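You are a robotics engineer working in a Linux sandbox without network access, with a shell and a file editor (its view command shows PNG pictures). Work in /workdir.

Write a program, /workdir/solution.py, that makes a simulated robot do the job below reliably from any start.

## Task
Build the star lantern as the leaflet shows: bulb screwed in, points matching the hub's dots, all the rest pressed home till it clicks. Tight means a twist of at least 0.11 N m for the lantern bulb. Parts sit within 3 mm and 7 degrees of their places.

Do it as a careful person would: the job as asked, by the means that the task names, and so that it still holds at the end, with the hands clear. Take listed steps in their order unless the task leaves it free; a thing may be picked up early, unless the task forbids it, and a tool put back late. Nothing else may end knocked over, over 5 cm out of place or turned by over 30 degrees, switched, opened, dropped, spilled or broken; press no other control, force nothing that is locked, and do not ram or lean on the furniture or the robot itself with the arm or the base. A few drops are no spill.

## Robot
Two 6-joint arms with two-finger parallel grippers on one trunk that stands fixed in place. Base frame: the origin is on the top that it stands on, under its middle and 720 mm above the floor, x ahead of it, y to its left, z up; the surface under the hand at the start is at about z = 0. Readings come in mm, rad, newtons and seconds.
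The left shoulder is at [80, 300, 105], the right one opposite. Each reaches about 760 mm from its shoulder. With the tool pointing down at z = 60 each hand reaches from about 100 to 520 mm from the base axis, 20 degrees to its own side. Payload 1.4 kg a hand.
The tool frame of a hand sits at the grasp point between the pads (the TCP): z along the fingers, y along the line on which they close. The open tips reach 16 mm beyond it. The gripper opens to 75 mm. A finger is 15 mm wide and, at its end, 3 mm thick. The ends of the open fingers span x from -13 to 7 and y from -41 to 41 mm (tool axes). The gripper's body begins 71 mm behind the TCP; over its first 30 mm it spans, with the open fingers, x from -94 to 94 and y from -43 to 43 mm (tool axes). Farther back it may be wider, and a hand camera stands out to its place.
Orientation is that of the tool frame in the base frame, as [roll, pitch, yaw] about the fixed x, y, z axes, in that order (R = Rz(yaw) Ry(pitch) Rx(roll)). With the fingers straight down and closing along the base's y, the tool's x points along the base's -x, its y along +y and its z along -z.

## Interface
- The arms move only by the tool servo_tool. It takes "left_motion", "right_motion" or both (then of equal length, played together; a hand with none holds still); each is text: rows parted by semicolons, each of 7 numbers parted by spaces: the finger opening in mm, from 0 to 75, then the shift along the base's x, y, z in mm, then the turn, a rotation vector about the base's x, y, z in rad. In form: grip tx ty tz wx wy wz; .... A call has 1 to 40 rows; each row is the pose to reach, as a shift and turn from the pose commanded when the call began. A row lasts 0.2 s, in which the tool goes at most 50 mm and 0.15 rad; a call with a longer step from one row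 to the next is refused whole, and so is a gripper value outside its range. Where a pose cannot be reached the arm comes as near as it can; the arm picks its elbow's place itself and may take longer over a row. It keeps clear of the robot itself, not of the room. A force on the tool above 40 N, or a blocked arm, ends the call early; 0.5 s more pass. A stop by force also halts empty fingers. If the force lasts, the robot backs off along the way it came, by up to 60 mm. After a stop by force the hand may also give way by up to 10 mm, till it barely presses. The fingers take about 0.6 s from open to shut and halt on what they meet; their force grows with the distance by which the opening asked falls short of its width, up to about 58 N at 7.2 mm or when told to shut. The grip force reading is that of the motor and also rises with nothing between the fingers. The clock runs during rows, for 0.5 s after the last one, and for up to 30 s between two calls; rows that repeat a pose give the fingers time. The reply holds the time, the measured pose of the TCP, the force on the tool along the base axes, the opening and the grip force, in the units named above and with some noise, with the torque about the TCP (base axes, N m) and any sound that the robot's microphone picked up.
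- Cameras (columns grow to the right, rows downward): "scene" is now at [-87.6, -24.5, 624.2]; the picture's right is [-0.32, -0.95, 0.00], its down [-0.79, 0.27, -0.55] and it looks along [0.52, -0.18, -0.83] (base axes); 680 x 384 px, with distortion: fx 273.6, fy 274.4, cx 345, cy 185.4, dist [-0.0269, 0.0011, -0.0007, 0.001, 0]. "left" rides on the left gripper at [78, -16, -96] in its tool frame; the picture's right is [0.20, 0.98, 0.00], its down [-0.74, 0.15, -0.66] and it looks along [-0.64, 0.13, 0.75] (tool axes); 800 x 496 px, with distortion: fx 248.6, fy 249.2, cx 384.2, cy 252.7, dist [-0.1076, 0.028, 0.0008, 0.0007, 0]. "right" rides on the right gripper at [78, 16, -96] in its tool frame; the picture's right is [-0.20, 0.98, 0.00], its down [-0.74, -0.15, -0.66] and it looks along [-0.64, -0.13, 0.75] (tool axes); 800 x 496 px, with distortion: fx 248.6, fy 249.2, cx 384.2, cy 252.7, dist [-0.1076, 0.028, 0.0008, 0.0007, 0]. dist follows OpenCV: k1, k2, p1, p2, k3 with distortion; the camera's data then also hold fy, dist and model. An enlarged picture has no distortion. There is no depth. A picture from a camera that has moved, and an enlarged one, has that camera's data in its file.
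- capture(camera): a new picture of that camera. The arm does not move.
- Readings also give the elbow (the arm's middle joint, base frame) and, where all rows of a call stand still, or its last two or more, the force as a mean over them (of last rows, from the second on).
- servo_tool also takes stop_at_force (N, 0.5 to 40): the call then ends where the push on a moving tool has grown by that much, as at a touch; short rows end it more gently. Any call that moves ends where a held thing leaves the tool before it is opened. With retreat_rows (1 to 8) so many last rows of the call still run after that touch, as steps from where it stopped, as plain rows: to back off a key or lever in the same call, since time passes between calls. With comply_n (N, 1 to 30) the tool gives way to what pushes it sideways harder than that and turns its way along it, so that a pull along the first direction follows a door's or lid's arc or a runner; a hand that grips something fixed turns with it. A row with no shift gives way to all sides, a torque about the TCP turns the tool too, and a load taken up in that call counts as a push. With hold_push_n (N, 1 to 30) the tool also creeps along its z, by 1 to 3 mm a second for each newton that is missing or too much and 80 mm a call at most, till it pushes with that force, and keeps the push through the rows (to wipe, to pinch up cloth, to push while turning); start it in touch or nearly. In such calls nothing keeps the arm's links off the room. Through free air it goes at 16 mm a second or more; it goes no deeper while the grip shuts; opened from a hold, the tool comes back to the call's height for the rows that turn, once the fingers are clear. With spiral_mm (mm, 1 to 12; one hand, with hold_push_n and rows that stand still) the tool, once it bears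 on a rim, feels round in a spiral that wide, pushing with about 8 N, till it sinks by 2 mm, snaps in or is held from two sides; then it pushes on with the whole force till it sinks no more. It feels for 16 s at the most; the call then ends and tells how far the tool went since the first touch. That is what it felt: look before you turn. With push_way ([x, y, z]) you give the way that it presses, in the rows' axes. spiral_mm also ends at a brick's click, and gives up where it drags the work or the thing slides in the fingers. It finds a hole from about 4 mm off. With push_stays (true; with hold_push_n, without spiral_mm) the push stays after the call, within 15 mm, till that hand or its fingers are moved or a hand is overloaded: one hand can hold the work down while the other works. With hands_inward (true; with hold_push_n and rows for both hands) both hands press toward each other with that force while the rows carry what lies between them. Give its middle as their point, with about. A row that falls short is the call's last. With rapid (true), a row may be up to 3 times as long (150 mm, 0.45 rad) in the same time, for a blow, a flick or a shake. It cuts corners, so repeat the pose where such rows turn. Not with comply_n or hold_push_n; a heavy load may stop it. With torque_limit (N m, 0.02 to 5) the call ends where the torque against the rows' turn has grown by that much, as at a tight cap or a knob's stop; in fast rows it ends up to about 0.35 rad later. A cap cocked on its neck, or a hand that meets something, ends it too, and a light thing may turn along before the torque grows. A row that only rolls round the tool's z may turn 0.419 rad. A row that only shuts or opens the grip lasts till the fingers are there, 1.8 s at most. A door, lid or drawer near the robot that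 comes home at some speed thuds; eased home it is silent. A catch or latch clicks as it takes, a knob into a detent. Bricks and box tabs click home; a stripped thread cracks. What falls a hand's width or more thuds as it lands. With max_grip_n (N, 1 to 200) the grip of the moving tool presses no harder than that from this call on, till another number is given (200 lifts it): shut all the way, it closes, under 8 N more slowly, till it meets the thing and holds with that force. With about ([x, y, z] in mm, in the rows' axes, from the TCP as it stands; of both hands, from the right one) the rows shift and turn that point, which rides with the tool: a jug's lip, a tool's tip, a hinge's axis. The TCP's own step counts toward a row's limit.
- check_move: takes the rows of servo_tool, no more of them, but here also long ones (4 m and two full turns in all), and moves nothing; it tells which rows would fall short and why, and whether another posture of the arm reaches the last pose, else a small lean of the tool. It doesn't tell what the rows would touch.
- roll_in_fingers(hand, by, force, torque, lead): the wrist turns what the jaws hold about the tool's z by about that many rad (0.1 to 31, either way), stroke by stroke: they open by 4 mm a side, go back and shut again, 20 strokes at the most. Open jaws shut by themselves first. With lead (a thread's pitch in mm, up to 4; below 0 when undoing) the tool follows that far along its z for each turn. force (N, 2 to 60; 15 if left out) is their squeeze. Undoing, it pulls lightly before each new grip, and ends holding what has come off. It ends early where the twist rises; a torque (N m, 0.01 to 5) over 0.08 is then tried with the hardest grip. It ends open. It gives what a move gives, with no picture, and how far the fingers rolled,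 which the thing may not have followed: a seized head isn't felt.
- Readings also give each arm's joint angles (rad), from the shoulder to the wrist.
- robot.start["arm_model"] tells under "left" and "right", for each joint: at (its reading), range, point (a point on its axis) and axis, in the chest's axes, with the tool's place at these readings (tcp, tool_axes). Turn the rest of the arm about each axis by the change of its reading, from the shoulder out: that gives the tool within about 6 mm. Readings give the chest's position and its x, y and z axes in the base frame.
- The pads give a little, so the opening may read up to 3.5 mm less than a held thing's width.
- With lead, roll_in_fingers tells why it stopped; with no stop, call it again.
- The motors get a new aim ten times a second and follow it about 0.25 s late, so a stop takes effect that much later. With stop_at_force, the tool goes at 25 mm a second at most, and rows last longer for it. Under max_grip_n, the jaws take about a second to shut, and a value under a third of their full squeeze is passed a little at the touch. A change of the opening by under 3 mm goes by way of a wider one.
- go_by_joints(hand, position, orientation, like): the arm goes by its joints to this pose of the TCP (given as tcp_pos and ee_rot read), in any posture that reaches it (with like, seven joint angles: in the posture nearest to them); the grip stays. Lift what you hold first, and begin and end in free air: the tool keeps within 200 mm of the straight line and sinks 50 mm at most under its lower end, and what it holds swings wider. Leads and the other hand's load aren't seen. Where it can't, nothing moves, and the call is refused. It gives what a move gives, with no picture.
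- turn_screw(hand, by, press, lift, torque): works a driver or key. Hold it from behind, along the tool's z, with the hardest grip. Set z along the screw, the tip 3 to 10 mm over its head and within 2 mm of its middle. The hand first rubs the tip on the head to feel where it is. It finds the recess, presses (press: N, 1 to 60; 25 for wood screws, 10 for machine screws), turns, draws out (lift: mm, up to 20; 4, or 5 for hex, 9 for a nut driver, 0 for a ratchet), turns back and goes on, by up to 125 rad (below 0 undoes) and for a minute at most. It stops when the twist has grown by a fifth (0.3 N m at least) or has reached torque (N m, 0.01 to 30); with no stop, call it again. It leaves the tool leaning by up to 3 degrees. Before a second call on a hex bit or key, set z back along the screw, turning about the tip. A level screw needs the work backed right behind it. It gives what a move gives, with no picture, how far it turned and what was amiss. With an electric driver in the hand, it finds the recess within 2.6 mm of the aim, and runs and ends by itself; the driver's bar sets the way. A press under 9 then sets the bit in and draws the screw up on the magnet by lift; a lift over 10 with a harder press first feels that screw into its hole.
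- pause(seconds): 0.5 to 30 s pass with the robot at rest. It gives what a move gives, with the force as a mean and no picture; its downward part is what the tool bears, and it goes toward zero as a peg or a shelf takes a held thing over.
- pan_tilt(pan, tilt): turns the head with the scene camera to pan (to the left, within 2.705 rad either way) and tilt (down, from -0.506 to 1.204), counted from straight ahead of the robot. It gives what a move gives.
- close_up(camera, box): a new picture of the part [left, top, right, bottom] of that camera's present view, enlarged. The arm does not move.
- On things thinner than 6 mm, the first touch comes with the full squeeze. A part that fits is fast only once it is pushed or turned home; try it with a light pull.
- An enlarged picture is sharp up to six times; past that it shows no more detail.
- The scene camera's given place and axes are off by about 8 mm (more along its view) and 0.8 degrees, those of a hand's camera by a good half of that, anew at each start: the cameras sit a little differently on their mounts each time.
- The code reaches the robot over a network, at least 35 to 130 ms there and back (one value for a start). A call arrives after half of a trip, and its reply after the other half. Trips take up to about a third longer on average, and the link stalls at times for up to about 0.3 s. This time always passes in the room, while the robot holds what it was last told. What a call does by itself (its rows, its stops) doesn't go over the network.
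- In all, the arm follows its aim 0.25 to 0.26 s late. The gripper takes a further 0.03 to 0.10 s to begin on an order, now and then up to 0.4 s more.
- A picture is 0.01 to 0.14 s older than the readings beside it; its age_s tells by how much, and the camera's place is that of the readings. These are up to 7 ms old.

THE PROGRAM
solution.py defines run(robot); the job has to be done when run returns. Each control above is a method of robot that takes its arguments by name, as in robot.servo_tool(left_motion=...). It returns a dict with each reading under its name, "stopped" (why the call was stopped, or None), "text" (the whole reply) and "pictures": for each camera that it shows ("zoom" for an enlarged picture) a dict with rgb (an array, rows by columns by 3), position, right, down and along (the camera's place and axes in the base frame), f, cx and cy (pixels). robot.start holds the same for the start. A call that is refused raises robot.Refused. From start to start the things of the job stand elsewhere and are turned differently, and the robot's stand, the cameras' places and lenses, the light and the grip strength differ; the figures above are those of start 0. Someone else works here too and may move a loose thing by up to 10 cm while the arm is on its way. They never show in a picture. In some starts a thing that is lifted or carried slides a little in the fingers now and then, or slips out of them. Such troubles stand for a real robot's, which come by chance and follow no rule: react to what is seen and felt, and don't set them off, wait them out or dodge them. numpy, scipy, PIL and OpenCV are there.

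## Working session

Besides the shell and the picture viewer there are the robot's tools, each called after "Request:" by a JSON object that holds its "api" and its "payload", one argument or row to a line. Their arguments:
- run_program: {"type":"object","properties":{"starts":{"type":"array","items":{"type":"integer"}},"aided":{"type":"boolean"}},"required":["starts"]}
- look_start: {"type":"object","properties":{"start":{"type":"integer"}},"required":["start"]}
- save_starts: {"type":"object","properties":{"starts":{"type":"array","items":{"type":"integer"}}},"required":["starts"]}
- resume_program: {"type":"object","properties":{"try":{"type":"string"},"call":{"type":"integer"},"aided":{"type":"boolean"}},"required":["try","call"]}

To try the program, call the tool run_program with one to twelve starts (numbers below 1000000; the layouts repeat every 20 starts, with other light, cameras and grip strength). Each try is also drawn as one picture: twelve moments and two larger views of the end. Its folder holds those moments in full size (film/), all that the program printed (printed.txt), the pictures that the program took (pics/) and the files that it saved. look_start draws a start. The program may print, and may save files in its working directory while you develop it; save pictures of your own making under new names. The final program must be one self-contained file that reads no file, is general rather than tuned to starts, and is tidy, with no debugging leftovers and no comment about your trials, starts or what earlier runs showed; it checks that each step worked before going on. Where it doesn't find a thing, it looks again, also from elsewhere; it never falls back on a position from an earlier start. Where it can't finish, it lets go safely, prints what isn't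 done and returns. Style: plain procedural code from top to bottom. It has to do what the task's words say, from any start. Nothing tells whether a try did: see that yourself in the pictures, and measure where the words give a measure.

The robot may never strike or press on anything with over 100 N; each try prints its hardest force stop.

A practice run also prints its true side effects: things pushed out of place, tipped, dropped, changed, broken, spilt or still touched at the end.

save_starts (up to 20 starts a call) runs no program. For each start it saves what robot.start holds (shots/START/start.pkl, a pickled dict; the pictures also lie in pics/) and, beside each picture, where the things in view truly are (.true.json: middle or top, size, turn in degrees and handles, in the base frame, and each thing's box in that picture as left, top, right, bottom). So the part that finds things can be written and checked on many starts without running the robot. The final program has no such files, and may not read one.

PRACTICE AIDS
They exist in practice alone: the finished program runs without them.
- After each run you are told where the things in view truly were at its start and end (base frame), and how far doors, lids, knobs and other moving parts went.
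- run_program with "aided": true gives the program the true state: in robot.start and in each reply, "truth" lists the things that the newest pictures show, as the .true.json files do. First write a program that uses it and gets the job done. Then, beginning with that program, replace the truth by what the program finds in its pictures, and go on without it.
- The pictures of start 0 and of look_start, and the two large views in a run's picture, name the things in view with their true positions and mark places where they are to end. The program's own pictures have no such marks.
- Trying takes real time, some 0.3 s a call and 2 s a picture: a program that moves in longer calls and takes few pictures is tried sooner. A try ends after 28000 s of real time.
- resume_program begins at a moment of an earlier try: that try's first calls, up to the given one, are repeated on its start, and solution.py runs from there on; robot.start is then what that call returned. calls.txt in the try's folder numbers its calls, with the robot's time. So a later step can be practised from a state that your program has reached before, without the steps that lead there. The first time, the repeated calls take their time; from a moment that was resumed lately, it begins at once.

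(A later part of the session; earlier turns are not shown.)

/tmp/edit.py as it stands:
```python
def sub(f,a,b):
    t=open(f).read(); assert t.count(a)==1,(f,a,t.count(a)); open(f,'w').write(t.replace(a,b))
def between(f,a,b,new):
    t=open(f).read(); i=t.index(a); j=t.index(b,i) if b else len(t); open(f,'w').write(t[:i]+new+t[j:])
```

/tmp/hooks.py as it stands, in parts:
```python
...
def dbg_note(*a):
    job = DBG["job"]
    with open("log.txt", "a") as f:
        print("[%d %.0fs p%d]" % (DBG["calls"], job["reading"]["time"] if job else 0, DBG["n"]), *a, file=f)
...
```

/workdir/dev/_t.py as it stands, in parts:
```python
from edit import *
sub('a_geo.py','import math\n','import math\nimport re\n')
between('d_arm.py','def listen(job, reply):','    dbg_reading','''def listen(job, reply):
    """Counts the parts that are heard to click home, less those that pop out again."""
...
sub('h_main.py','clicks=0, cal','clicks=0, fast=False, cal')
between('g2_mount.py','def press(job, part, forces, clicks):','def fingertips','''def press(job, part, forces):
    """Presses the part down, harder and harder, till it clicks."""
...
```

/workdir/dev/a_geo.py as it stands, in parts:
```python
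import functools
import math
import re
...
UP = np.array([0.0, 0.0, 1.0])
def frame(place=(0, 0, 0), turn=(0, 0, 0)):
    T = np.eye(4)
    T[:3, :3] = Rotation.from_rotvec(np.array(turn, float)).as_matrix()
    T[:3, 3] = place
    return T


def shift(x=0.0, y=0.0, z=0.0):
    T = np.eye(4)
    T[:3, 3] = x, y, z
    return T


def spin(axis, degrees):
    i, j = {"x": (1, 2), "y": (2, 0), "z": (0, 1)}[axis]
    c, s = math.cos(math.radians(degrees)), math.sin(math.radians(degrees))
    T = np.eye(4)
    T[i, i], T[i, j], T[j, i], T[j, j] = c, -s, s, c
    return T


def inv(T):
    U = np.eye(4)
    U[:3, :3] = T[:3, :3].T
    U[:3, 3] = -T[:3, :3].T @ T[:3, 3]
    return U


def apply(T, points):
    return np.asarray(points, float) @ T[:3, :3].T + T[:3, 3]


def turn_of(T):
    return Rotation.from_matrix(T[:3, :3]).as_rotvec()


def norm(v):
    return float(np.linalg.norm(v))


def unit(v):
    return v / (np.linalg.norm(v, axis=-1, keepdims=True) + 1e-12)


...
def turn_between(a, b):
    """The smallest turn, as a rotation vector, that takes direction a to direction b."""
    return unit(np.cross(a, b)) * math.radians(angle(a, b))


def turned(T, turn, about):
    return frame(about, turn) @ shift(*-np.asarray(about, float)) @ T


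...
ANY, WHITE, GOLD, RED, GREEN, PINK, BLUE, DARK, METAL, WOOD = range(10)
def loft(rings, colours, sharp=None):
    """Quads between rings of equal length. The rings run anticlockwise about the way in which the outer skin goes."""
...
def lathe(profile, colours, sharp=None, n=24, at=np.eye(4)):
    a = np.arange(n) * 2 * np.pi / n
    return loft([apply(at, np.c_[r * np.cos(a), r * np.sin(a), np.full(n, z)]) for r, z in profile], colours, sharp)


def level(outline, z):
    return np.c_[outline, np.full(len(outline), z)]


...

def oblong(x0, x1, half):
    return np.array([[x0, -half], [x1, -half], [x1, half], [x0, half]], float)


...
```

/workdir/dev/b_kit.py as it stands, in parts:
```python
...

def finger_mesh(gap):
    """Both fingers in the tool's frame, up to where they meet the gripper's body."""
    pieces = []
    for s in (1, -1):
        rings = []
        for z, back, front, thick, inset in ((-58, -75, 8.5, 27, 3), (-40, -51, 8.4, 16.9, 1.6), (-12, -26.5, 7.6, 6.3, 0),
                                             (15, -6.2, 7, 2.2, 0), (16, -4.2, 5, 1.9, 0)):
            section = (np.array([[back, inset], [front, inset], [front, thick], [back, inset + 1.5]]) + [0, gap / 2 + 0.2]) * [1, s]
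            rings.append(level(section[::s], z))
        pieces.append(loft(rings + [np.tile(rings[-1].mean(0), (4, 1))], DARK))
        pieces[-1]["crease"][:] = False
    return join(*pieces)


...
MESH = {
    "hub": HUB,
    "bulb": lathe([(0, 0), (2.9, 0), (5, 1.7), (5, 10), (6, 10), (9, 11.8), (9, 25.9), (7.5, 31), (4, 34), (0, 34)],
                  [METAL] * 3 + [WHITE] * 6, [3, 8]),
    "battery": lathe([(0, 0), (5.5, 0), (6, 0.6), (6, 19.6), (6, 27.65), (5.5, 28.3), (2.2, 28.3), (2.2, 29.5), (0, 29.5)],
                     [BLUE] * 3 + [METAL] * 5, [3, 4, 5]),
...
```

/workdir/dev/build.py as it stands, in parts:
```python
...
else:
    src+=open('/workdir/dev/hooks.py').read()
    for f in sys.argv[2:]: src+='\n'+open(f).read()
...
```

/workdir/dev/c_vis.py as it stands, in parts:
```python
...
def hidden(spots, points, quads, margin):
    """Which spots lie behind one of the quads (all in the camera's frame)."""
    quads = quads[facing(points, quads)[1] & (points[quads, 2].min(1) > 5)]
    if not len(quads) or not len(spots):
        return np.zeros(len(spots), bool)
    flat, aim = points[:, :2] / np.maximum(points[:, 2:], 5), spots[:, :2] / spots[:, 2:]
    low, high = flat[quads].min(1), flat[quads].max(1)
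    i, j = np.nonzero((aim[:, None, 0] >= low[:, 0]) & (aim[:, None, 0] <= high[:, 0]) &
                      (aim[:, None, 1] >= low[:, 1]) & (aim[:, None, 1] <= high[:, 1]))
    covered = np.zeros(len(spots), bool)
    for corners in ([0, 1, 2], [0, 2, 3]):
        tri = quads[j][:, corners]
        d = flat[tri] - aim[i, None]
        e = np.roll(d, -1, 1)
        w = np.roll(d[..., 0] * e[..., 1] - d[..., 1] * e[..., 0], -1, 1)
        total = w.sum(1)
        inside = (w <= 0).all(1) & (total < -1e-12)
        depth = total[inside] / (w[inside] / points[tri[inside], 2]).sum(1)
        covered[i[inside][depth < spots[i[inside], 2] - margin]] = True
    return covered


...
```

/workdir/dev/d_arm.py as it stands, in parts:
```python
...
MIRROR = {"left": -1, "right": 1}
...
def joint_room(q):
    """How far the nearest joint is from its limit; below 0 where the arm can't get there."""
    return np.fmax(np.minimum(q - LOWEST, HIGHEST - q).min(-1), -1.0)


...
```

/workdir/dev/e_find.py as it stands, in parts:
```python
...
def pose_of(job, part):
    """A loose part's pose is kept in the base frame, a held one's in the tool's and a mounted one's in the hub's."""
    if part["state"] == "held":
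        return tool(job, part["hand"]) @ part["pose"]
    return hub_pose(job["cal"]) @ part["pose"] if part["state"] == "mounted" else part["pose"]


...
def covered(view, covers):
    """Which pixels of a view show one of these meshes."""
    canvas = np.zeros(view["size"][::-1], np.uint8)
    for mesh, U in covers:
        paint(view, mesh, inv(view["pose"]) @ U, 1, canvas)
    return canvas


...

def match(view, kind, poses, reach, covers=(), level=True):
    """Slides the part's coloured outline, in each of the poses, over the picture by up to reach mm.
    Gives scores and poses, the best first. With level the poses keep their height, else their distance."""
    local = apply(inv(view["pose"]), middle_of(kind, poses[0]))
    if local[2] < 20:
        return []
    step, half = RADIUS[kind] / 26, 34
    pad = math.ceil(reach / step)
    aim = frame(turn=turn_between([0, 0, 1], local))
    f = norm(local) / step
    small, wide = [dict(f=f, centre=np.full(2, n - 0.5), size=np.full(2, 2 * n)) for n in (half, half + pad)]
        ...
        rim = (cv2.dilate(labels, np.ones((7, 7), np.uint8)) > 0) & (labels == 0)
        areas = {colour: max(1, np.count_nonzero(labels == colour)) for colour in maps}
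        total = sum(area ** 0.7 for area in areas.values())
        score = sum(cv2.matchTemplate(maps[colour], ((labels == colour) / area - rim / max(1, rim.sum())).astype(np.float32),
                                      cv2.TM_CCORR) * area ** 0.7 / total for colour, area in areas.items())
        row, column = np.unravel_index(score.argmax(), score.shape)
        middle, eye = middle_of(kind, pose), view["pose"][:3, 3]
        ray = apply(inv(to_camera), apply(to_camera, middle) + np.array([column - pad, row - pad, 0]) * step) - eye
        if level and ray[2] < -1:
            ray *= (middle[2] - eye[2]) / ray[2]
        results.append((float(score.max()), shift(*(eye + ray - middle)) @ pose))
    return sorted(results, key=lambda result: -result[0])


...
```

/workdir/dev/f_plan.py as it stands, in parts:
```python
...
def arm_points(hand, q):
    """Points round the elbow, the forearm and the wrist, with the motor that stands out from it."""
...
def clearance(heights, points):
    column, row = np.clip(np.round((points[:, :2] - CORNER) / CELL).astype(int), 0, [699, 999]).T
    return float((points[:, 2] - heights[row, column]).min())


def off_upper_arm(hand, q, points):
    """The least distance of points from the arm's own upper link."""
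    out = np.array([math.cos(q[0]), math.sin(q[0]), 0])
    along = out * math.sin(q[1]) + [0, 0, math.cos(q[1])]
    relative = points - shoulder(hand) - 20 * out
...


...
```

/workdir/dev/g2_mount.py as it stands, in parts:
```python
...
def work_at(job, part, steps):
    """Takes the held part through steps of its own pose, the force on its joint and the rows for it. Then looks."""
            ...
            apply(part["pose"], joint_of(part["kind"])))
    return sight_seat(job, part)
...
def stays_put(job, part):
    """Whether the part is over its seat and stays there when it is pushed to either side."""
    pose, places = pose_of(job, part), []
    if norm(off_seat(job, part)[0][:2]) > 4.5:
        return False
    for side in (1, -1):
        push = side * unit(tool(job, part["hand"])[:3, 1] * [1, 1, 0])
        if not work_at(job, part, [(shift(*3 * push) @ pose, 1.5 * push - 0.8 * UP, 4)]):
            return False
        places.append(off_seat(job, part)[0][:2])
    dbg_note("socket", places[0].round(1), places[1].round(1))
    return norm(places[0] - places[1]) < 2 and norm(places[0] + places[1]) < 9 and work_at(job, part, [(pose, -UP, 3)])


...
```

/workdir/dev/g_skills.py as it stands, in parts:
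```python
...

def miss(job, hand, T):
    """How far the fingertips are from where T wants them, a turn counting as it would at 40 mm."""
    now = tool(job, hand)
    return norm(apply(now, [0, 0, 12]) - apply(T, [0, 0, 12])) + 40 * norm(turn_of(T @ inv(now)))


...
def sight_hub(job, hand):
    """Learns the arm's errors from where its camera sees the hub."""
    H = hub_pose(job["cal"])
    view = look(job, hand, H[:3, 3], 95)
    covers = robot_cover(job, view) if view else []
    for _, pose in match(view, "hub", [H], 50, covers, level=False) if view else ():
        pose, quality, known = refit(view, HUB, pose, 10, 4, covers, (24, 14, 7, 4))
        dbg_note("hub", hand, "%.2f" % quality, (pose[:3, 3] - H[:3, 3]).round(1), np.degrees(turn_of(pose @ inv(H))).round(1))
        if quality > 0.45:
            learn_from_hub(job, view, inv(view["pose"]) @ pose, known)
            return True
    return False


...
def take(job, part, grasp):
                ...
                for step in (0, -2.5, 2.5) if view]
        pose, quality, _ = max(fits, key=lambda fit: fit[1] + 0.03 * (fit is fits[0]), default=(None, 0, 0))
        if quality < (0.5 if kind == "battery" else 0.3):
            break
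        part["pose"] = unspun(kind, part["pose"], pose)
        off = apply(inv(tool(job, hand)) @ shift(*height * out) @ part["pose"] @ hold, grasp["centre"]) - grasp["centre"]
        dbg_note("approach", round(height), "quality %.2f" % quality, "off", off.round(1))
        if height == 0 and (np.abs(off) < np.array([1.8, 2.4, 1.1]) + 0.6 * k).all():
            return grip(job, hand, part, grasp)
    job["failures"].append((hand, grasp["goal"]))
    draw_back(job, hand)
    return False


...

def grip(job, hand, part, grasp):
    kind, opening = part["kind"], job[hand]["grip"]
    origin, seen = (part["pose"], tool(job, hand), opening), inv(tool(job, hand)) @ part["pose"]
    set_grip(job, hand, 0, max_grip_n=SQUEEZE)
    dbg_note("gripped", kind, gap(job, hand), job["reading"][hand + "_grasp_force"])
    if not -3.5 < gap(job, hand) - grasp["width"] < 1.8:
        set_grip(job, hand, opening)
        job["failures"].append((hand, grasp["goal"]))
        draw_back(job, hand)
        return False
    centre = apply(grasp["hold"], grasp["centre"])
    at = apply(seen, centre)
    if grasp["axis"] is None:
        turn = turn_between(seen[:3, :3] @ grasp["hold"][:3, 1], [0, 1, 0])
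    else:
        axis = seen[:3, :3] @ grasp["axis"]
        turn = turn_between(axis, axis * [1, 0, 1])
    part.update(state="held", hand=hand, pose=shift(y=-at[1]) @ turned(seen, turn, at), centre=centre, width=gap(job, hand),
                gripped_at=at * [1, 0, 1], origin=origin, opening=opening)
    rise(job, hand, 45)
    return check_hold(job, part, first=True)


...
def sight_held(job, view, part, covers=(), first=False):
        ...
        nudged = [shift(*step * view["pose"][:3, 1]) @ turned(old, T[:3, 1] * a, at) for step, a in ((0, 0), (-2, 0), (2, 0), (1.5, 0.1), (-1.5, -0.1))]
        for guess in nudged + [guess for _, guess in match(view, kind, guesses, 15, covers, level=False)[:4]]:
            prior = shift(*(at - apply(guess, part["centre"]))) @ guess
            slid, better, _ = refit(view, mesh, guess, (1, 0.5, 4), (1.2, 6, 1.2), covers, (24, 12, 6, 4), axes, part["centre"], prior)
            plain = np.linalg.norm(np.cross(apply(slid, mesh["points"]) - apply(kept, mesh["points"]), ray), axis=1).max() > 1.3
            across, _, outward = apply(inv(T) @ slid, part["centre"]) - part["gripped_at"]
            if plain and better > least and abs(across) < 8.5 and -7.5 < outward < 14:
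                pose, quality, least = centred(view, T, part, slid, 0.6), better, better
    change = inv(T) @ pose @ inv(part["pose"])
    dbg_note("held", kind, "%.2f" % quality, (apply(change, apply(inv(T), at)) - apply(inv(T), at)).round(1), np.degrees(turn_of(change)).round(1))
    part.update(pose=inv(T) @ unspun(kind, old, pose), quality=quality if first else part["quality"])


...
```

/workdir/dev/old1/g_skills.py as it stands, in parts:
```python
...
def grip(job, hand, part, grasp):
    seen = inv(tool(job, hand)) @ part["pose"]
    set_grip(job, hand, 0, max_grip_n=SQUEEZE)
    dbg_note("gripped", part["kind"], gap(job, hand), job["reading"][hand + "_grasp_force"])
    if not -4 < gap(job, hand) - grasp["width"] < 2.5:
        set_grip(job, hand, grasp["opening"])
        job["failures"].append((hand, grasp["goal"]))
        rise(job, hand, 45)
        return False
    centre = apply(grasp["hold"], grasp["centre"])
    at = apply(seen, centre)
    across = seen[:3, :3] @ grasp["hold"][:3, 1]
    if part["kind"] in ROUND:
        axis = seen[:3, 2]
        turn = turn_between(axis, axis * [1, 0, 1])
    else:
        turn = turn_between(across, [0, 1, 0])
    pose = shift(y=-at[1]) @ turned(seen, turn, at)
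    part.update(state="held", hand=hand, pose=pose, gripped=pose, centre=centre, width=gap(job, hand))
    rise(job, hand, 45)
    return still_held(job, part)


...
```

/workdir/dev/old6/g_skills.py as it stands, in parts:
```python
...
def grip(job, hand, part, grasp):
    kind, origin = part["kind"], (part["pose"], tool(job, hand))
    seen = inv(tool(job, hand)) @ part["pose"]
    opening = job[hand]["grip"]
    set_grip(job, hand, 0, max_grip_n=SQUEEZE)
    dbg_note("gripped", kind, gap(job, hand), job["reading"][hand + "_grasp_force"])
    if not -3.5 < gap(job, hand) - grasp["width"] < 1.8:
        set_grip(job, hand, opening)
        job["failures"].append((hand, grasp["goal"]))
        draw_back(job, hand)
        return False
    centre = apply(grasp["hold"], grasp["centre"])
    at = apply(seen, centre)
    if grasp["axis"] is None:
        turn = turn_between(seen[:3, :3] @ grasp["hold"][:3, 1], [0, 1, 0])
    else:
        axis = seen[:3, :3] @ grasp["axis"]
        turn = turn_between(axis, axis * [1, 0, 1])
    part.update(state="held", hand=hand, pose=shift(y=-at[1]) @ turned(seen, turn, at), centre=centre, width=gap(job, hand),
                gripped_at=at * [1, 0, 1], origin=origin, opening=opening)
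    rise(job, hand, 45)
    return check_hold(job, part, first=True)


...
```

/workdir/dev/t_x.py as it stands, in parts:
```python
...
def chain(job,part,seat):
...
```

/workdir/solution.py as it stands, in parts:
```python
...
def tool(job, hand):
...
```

```bash
cd /workdir/dev; ./r <<'EOF'
from edit import *
import re
sub('a_geo.py','import functools\n','''"""Builds the star lantern. The parts are found by fitting meshes of the kit to the cameras' pictures, the arms are
calibrated on the hub, and each part is felt onto its seat under the hand's camera and pressed till it is heard to click."""
import functools
''')
between('a_geo.py','def level(outline, z):','def oblong','''def level(border, z):
    return np.c_[border, np.full(len(border), z)]


def prism(border, low, high, colour, sharp=None):
    middle = np.broadcast_to(np.mean(border, 0), np.shape(border))
    return loft([level(middle, low), level(border, low), level(border, high), level(middle, high)], colour, sharp)


''')
sub('b_kit.py','def finger_mesh(gap):','def finger_mesh(opening):')
sub('b_kit.py','''            section = (np.array([[back, inset], [front, inset], [front, thick], [back, inset + 1.5]]) + [0, gap / 2 + 0.2]) * [1, s]
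            rings.append(level(section[::s], z))''','''            section = np.array([[back, inset], [front, inset], [front, thick], [back, inset + 1.5]]) + [0, opening / 2 + 0.2]
            rings.append(level(section[::s] * [1, s], z))''')
sub('c_vis.py','    covered = np.zeros(len(spots), bool)','    behind = np.zeros(len(spots), bool)')
sub('c_vis.py','        covered[i[inside]','        behind[i[inside]')
sub('c_vis.py','    return covered\n','    return behind\n')
sub('e_find.py','covers=(), level=True):','covers=(), flat=True):')
sub('e_find.py','With level the poses','With flat the poses')
sub('e_find.py','if level and ray','if flat and ray')
t=open('g_skills.py').read()
t=t.replace('level=False','flat=False').replace('def miss(job, hand, T)','def tip_error(job, hand, T)').replace('miss(job, hand, T)','tip_error(job, hand, T)')
t=t.replace('def grip(job, hand, part, grasp)','def close_on(job, hand, part, grasp)').replace('return grip(job, hand, part, grasp)','return close_on(job, hand, part, grasp)')
open('g_skills.py','w').write(t)
sub('g_skills.py','''    kind, opening = part["kind"], job[hand]["grip"]
    origin''','''    opening = job[hand]["grip"]
    origin''')
sub('g_skills.py','dbg_note("gripped", kind,','dbg_note("gripped", part["kind"],')
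sub('g_skills.py','''    change = inv(T) @ pose @ inv(part["pose"])
    dbg_note("held", kind, "%.2f" % quality, (apply(change, apply(inv(T), at)) - apply(inv(T), at)).round(1), np.degrees(turn_of(change)).round(1))
''','''    dbg_held(kind, quality, inv(T) @ pose @ inv(part["pose"]), apply(inv(T), at))
''')
open('hooks.py','a').write('''def dbg_held(kind, quality, change, at):
    dbg_note("held", kind, "%.2f" % quality, (apply(change, at) - at).round(1), np.degrees(turn_of(change)).round(1))
''')
sub('g2_mount.py','''        push = side * unit(tool(job, part["hand"])[:3, 1] * [1, 1, 0])
        if not work_at(job, part, [(shift(*3 * push) @ pose, 1.5 * push - 0.8 * UP, 4)]):''','''        way = side * unit(tool(job, part["hand"])[:3, 1] * [1, 1, 0])
        if not work_at(job, part, [(shift(*3 * way) @ pose, 1.5 * way - 0.8 * UP, 4)]):''')
EOF
grep -n "level=" *.py | cut -c1-120; python3 build.py final; python3 lint.py; awk 'length>135{print FILENAME": "FNR": "length": "$0}' ../solution.py
```

```text
_t.py:24:sub('e_find.py','covers=(), level=True):','covers=(), flat=True):')
_t.py:28:t=t.replace('level=False','flat=False').replace('def miss(job, hand, T)','def tip_error(job, hand, T)').replace
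unused top: ['run']
2333 lines; longest 152 over 140: 7
../solution.py: 175: 139:     roof = loft(np.linspace(level(np.array([rim[0], rim[1], ridge[:2], rim[4], rim[5]]), 15.6), np.tile([14, 0, 24.7], (5, 1)), 5), colour)
../solution.py: 182: 140:         pieces.append(loft([level(oblong(64 - half, 64 + half, half), z) for half, z in ((2.5, 15.6), (2.5, 20.6), (1.6, 21.6), (0, 21.6))],
../solution.py: 299: 139:     return [[resting(kind, spin("z", yaw) @ attitude) for yaw in (range(0, 360, 20) if kind not in ROUND or attitude[2, 2] < 0.5 else [0])]
../solution.py: 730: 142:         aims += list(np.linspace(aims[-1], aim, 1 + max(rows, math.ceil(norm(step[:3, 3]) / 35), math.ceil(norm(turn_of(step)) / 0.125)))[1:])
../solution.py: 769: 136:         if camera == "scene" or math.dist(picture["position"], (read_pose(job["reading"], camera) @ job[camera]["mount"])[:3, 3]) < 2.2:
../solution.py: 820: 140:     least, most = [(points[:, 2] - ground_at(job, points, margin)).min() - on_stand(job, kind, middle_of(kind, pose)) for margin in (5, -5)]
../solution.py: 863: 141:         links += [(lathe([(0, -20), (32, -10), (32, norm(b - a) + 10), (0, norm(b - a) + 20)], DARK, n=8), frame(a, turn_between(UP, b - a)))
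../solution.py: 994: 136:     taken = covered(view, placed_meshes(job, but) + robot_cover(job, view) + [(LEAFLET_SHEET, hub_pose(job["cal"]))] * job["hub_found"])
../solution.py: 1109: 143:           for face in (shift(-17.5, 0, 6), shift(73.7, 0, 7) @ spin("z", 180), *(shift(33, -20 * s, 7) @ spin("z", 110 * s) for s in (-1, 1)))]
../solution.py: 1139: 148:     points += [(x, 16 * MIRROR[hand] + y, z) for x, z in ((35, -90), (62, -100), (78, -93), (94 + more, -82 + more), (112 + more, -100), (80, -135))
../solution.py: 1275: 139:     return [poses for poses in places if norm((poses[0] - part["pose"])[:3, 3]) > 30 or norm(turn_of(poses[0] @ inv(part["pose"]))) > 0.45]
../solution.py: 1517: 138:     seen, quality, known = max((fit_pose(view, mesh, T, stiff, (30, 16, 8, 4), prior=to_camera) for T in guesses), key=lambda fit: fit[1])
../solution.py: 1547: 142:         if joint_room(q) > 0.08 and off_upper_arm(hand, q, points) > 40 and clearance(heights, np.vstack([points, arm_points(hand, q)])) > 15:
../solution.py: 1586: 138:                 if not all_found(job, kinds) and call_on(job, hand) and travel(job, hand, viewpoint(job, hand, place, bearing, 0, 0), 75):
../solution.py: 1642: 137:         fits = [fit_resting(job, view, kind, shift(*step * view["pose"][:3, 1]) @ part["pose"], robot_cover(job, view), (20, 10, 5), 3.0)
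../solution.py: 1735: 152:         nudged = [shift(*step * view["pose"][:3, 1]) @ turned(old, T[:3, 1] * a, at) for step, a in ((0, 0), (-2, 0), (2, 0), (1.5, 0.1), (-1.5, -0.1))]
../solution.py: 1799: 140:         set_down(job, part, shift(z=-max(0.0, clearance(height_map(job, part["hand"]), points))) @ tool(job, part["hand"]), part["opening"])
../solution.py: 1860: 148:     shown = [apply(pose_of(job, part), MESH[kind]["points"]), apply(job["star"], about) + [[x, y, 0] for x in (-span, span) for y in (-span, span)]]
../solution.py: 1902: 137:             if room > 0.03 and (share == 0 or clearance(heights, apply(hub_pose(job["cal"]) @ inv(job["star"]) @ poses[0], points)) > 0):
../solution.py: 1944: 137:         return work_at(job, part, steps + [(pose(0, -3, 0.5), -1.5 * UP, 3), (pose(0, -4, 0), -2 * UP, 3), (pose(0, -5, 0), -2 * UP, 2)])
../solution.py: 2043: 138:     if move_to(job, hand, pose(JOINT[kind][0] + 5)) and sees_seat(55) and move_to(job, hand, pose(JOINT[kind][0]), tolerance=1.0, mm=5.0):
../solution.py: 2093: 140:     fits = [refit(view, EDGES[kind], guess, (1.5, 1.5, 1.5), 3, covers + [(star_mesh(job), job["star"])], (20, 10, 5), about=joint_of(kind))
../solution.py: 2154: 136:         glide(job, hand, [true_joints(hand, bulb_grip(job, yaw), job["cal"]) for yaw in yaws if yaw > yaw_now()] or [joints(job, hand)])
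../solution.py: 2239: 136:     apart = [(min(distance(part, other) for part in own), other) for other in loose_parts(job) if other["kind"] != kind or len(own) > 1]
```

```bash
cd /workdir/dev; ./r <<'EOF'
from edit import *
sub('d_arm.py','''        aims += list(np.linspace(aims[-1], aim, 1 + max(rows, math.ceil(norm(step[:3, 3]) / 35), math.ceil(norm(turn_of(step)) / 0.125)))[1:])
''','''        rows = max(rows, math.ceil(norm(step[:3, 3]) / 35), math.ceil(norm(turn_of(step)) / 0.125))
        aims += list(np.linspace(aims[-1], aim, 1 + rows)[1:])
''')
sub('e_find.py','''        links += [(lathe([(0, -20), (32, -10), (32, norm(b - a) + 10), (0, norm(b - a) + 20)], DARK, n=8), frame(a, turn_between(UP, b - a)))
                  for a, b in zip(chain, chain[1:])]''','''        links += [(lathe([(0, -20), (32, -10), (32, norm(b - a) + 10), (0, norm(b - a) + 20)], DARK, n=8),
                   frame(a, turn_between(UP, b - a))) for a, b in zip(chain, chain[1:])]''')
sub('f_plan.py','''          for face in (shift(-17.5, 0, 6), shift(73.7, 0, 7) @ spin("z", 180), *(shift(33, -20 * s, 7) @ spin("z", 110 * s) for s in (-1, 1)))]''',
'''          for face in (shift(-17.5, 0, 6), shift(73.7, 0, 7) @ spin("z", 180),
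                       *(shift(33, -20 * s, 7) @ spin("z", 110 * s) for s in (-1, 1)))]''')
sub('f_plan.py','''    points += [(x, 16 * MIRROR[hand] + y, z) for x, z in ((35, -90), (62, -100), (78, -93), (94 + more, -82 + more), (112 + more, -100), (80, -135))
               for y in (-25 - more, 0, 25 + more)]''','''    camera = (35, -90), (62, -100), (78, -93), (94 + more, -82 + more), (112 + more, -100), (80, -135)
    points += [(x, 16 * MIRROR[hand] + y, z) for x, z in camera for y in (-25 - more, 0, 25 + more)]''')
sub('g_skills.py','''        if joint_room(q) > 0.08 and off_upper_arm(hand, q, points) > 40 and clearance(heights, np.vstack([points, arm_points(hand, q)])) > 15:
''','''        if (joint_room(q) > 0.08 and off_upper_arm(hand, q, points) > 40 and
                clearance(heights, np.vstack([points, arm_points(hand, q)])) > 15):
''')
sub('g_skills.py','''turned(old, T[:3, 1] * a, at) for step, a in ((0, 0),''','''turned(old, T[:3, 1] * a, at)
                  for step, a in ((0, 0),''')
sub('g2_mount.py','''    shown = [apply(pose_of(job, part), MESH[kind]["points"]), apply(job["star"], about) + [[x, y, 0] for x in (-span, span) for y in (-span, span)]]
''','''    shown = [apply(pose_of(job, part), MESH[kind]["points"]), apply(job["star"], about) + level(oblong(-span, span, span), 0)]
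''')
EOF
python3 build.py final; python3 lint.py; python3 build.py dev
```

```text
unused top: ['run']
2337 lines; longest 140 over 140: 0
```

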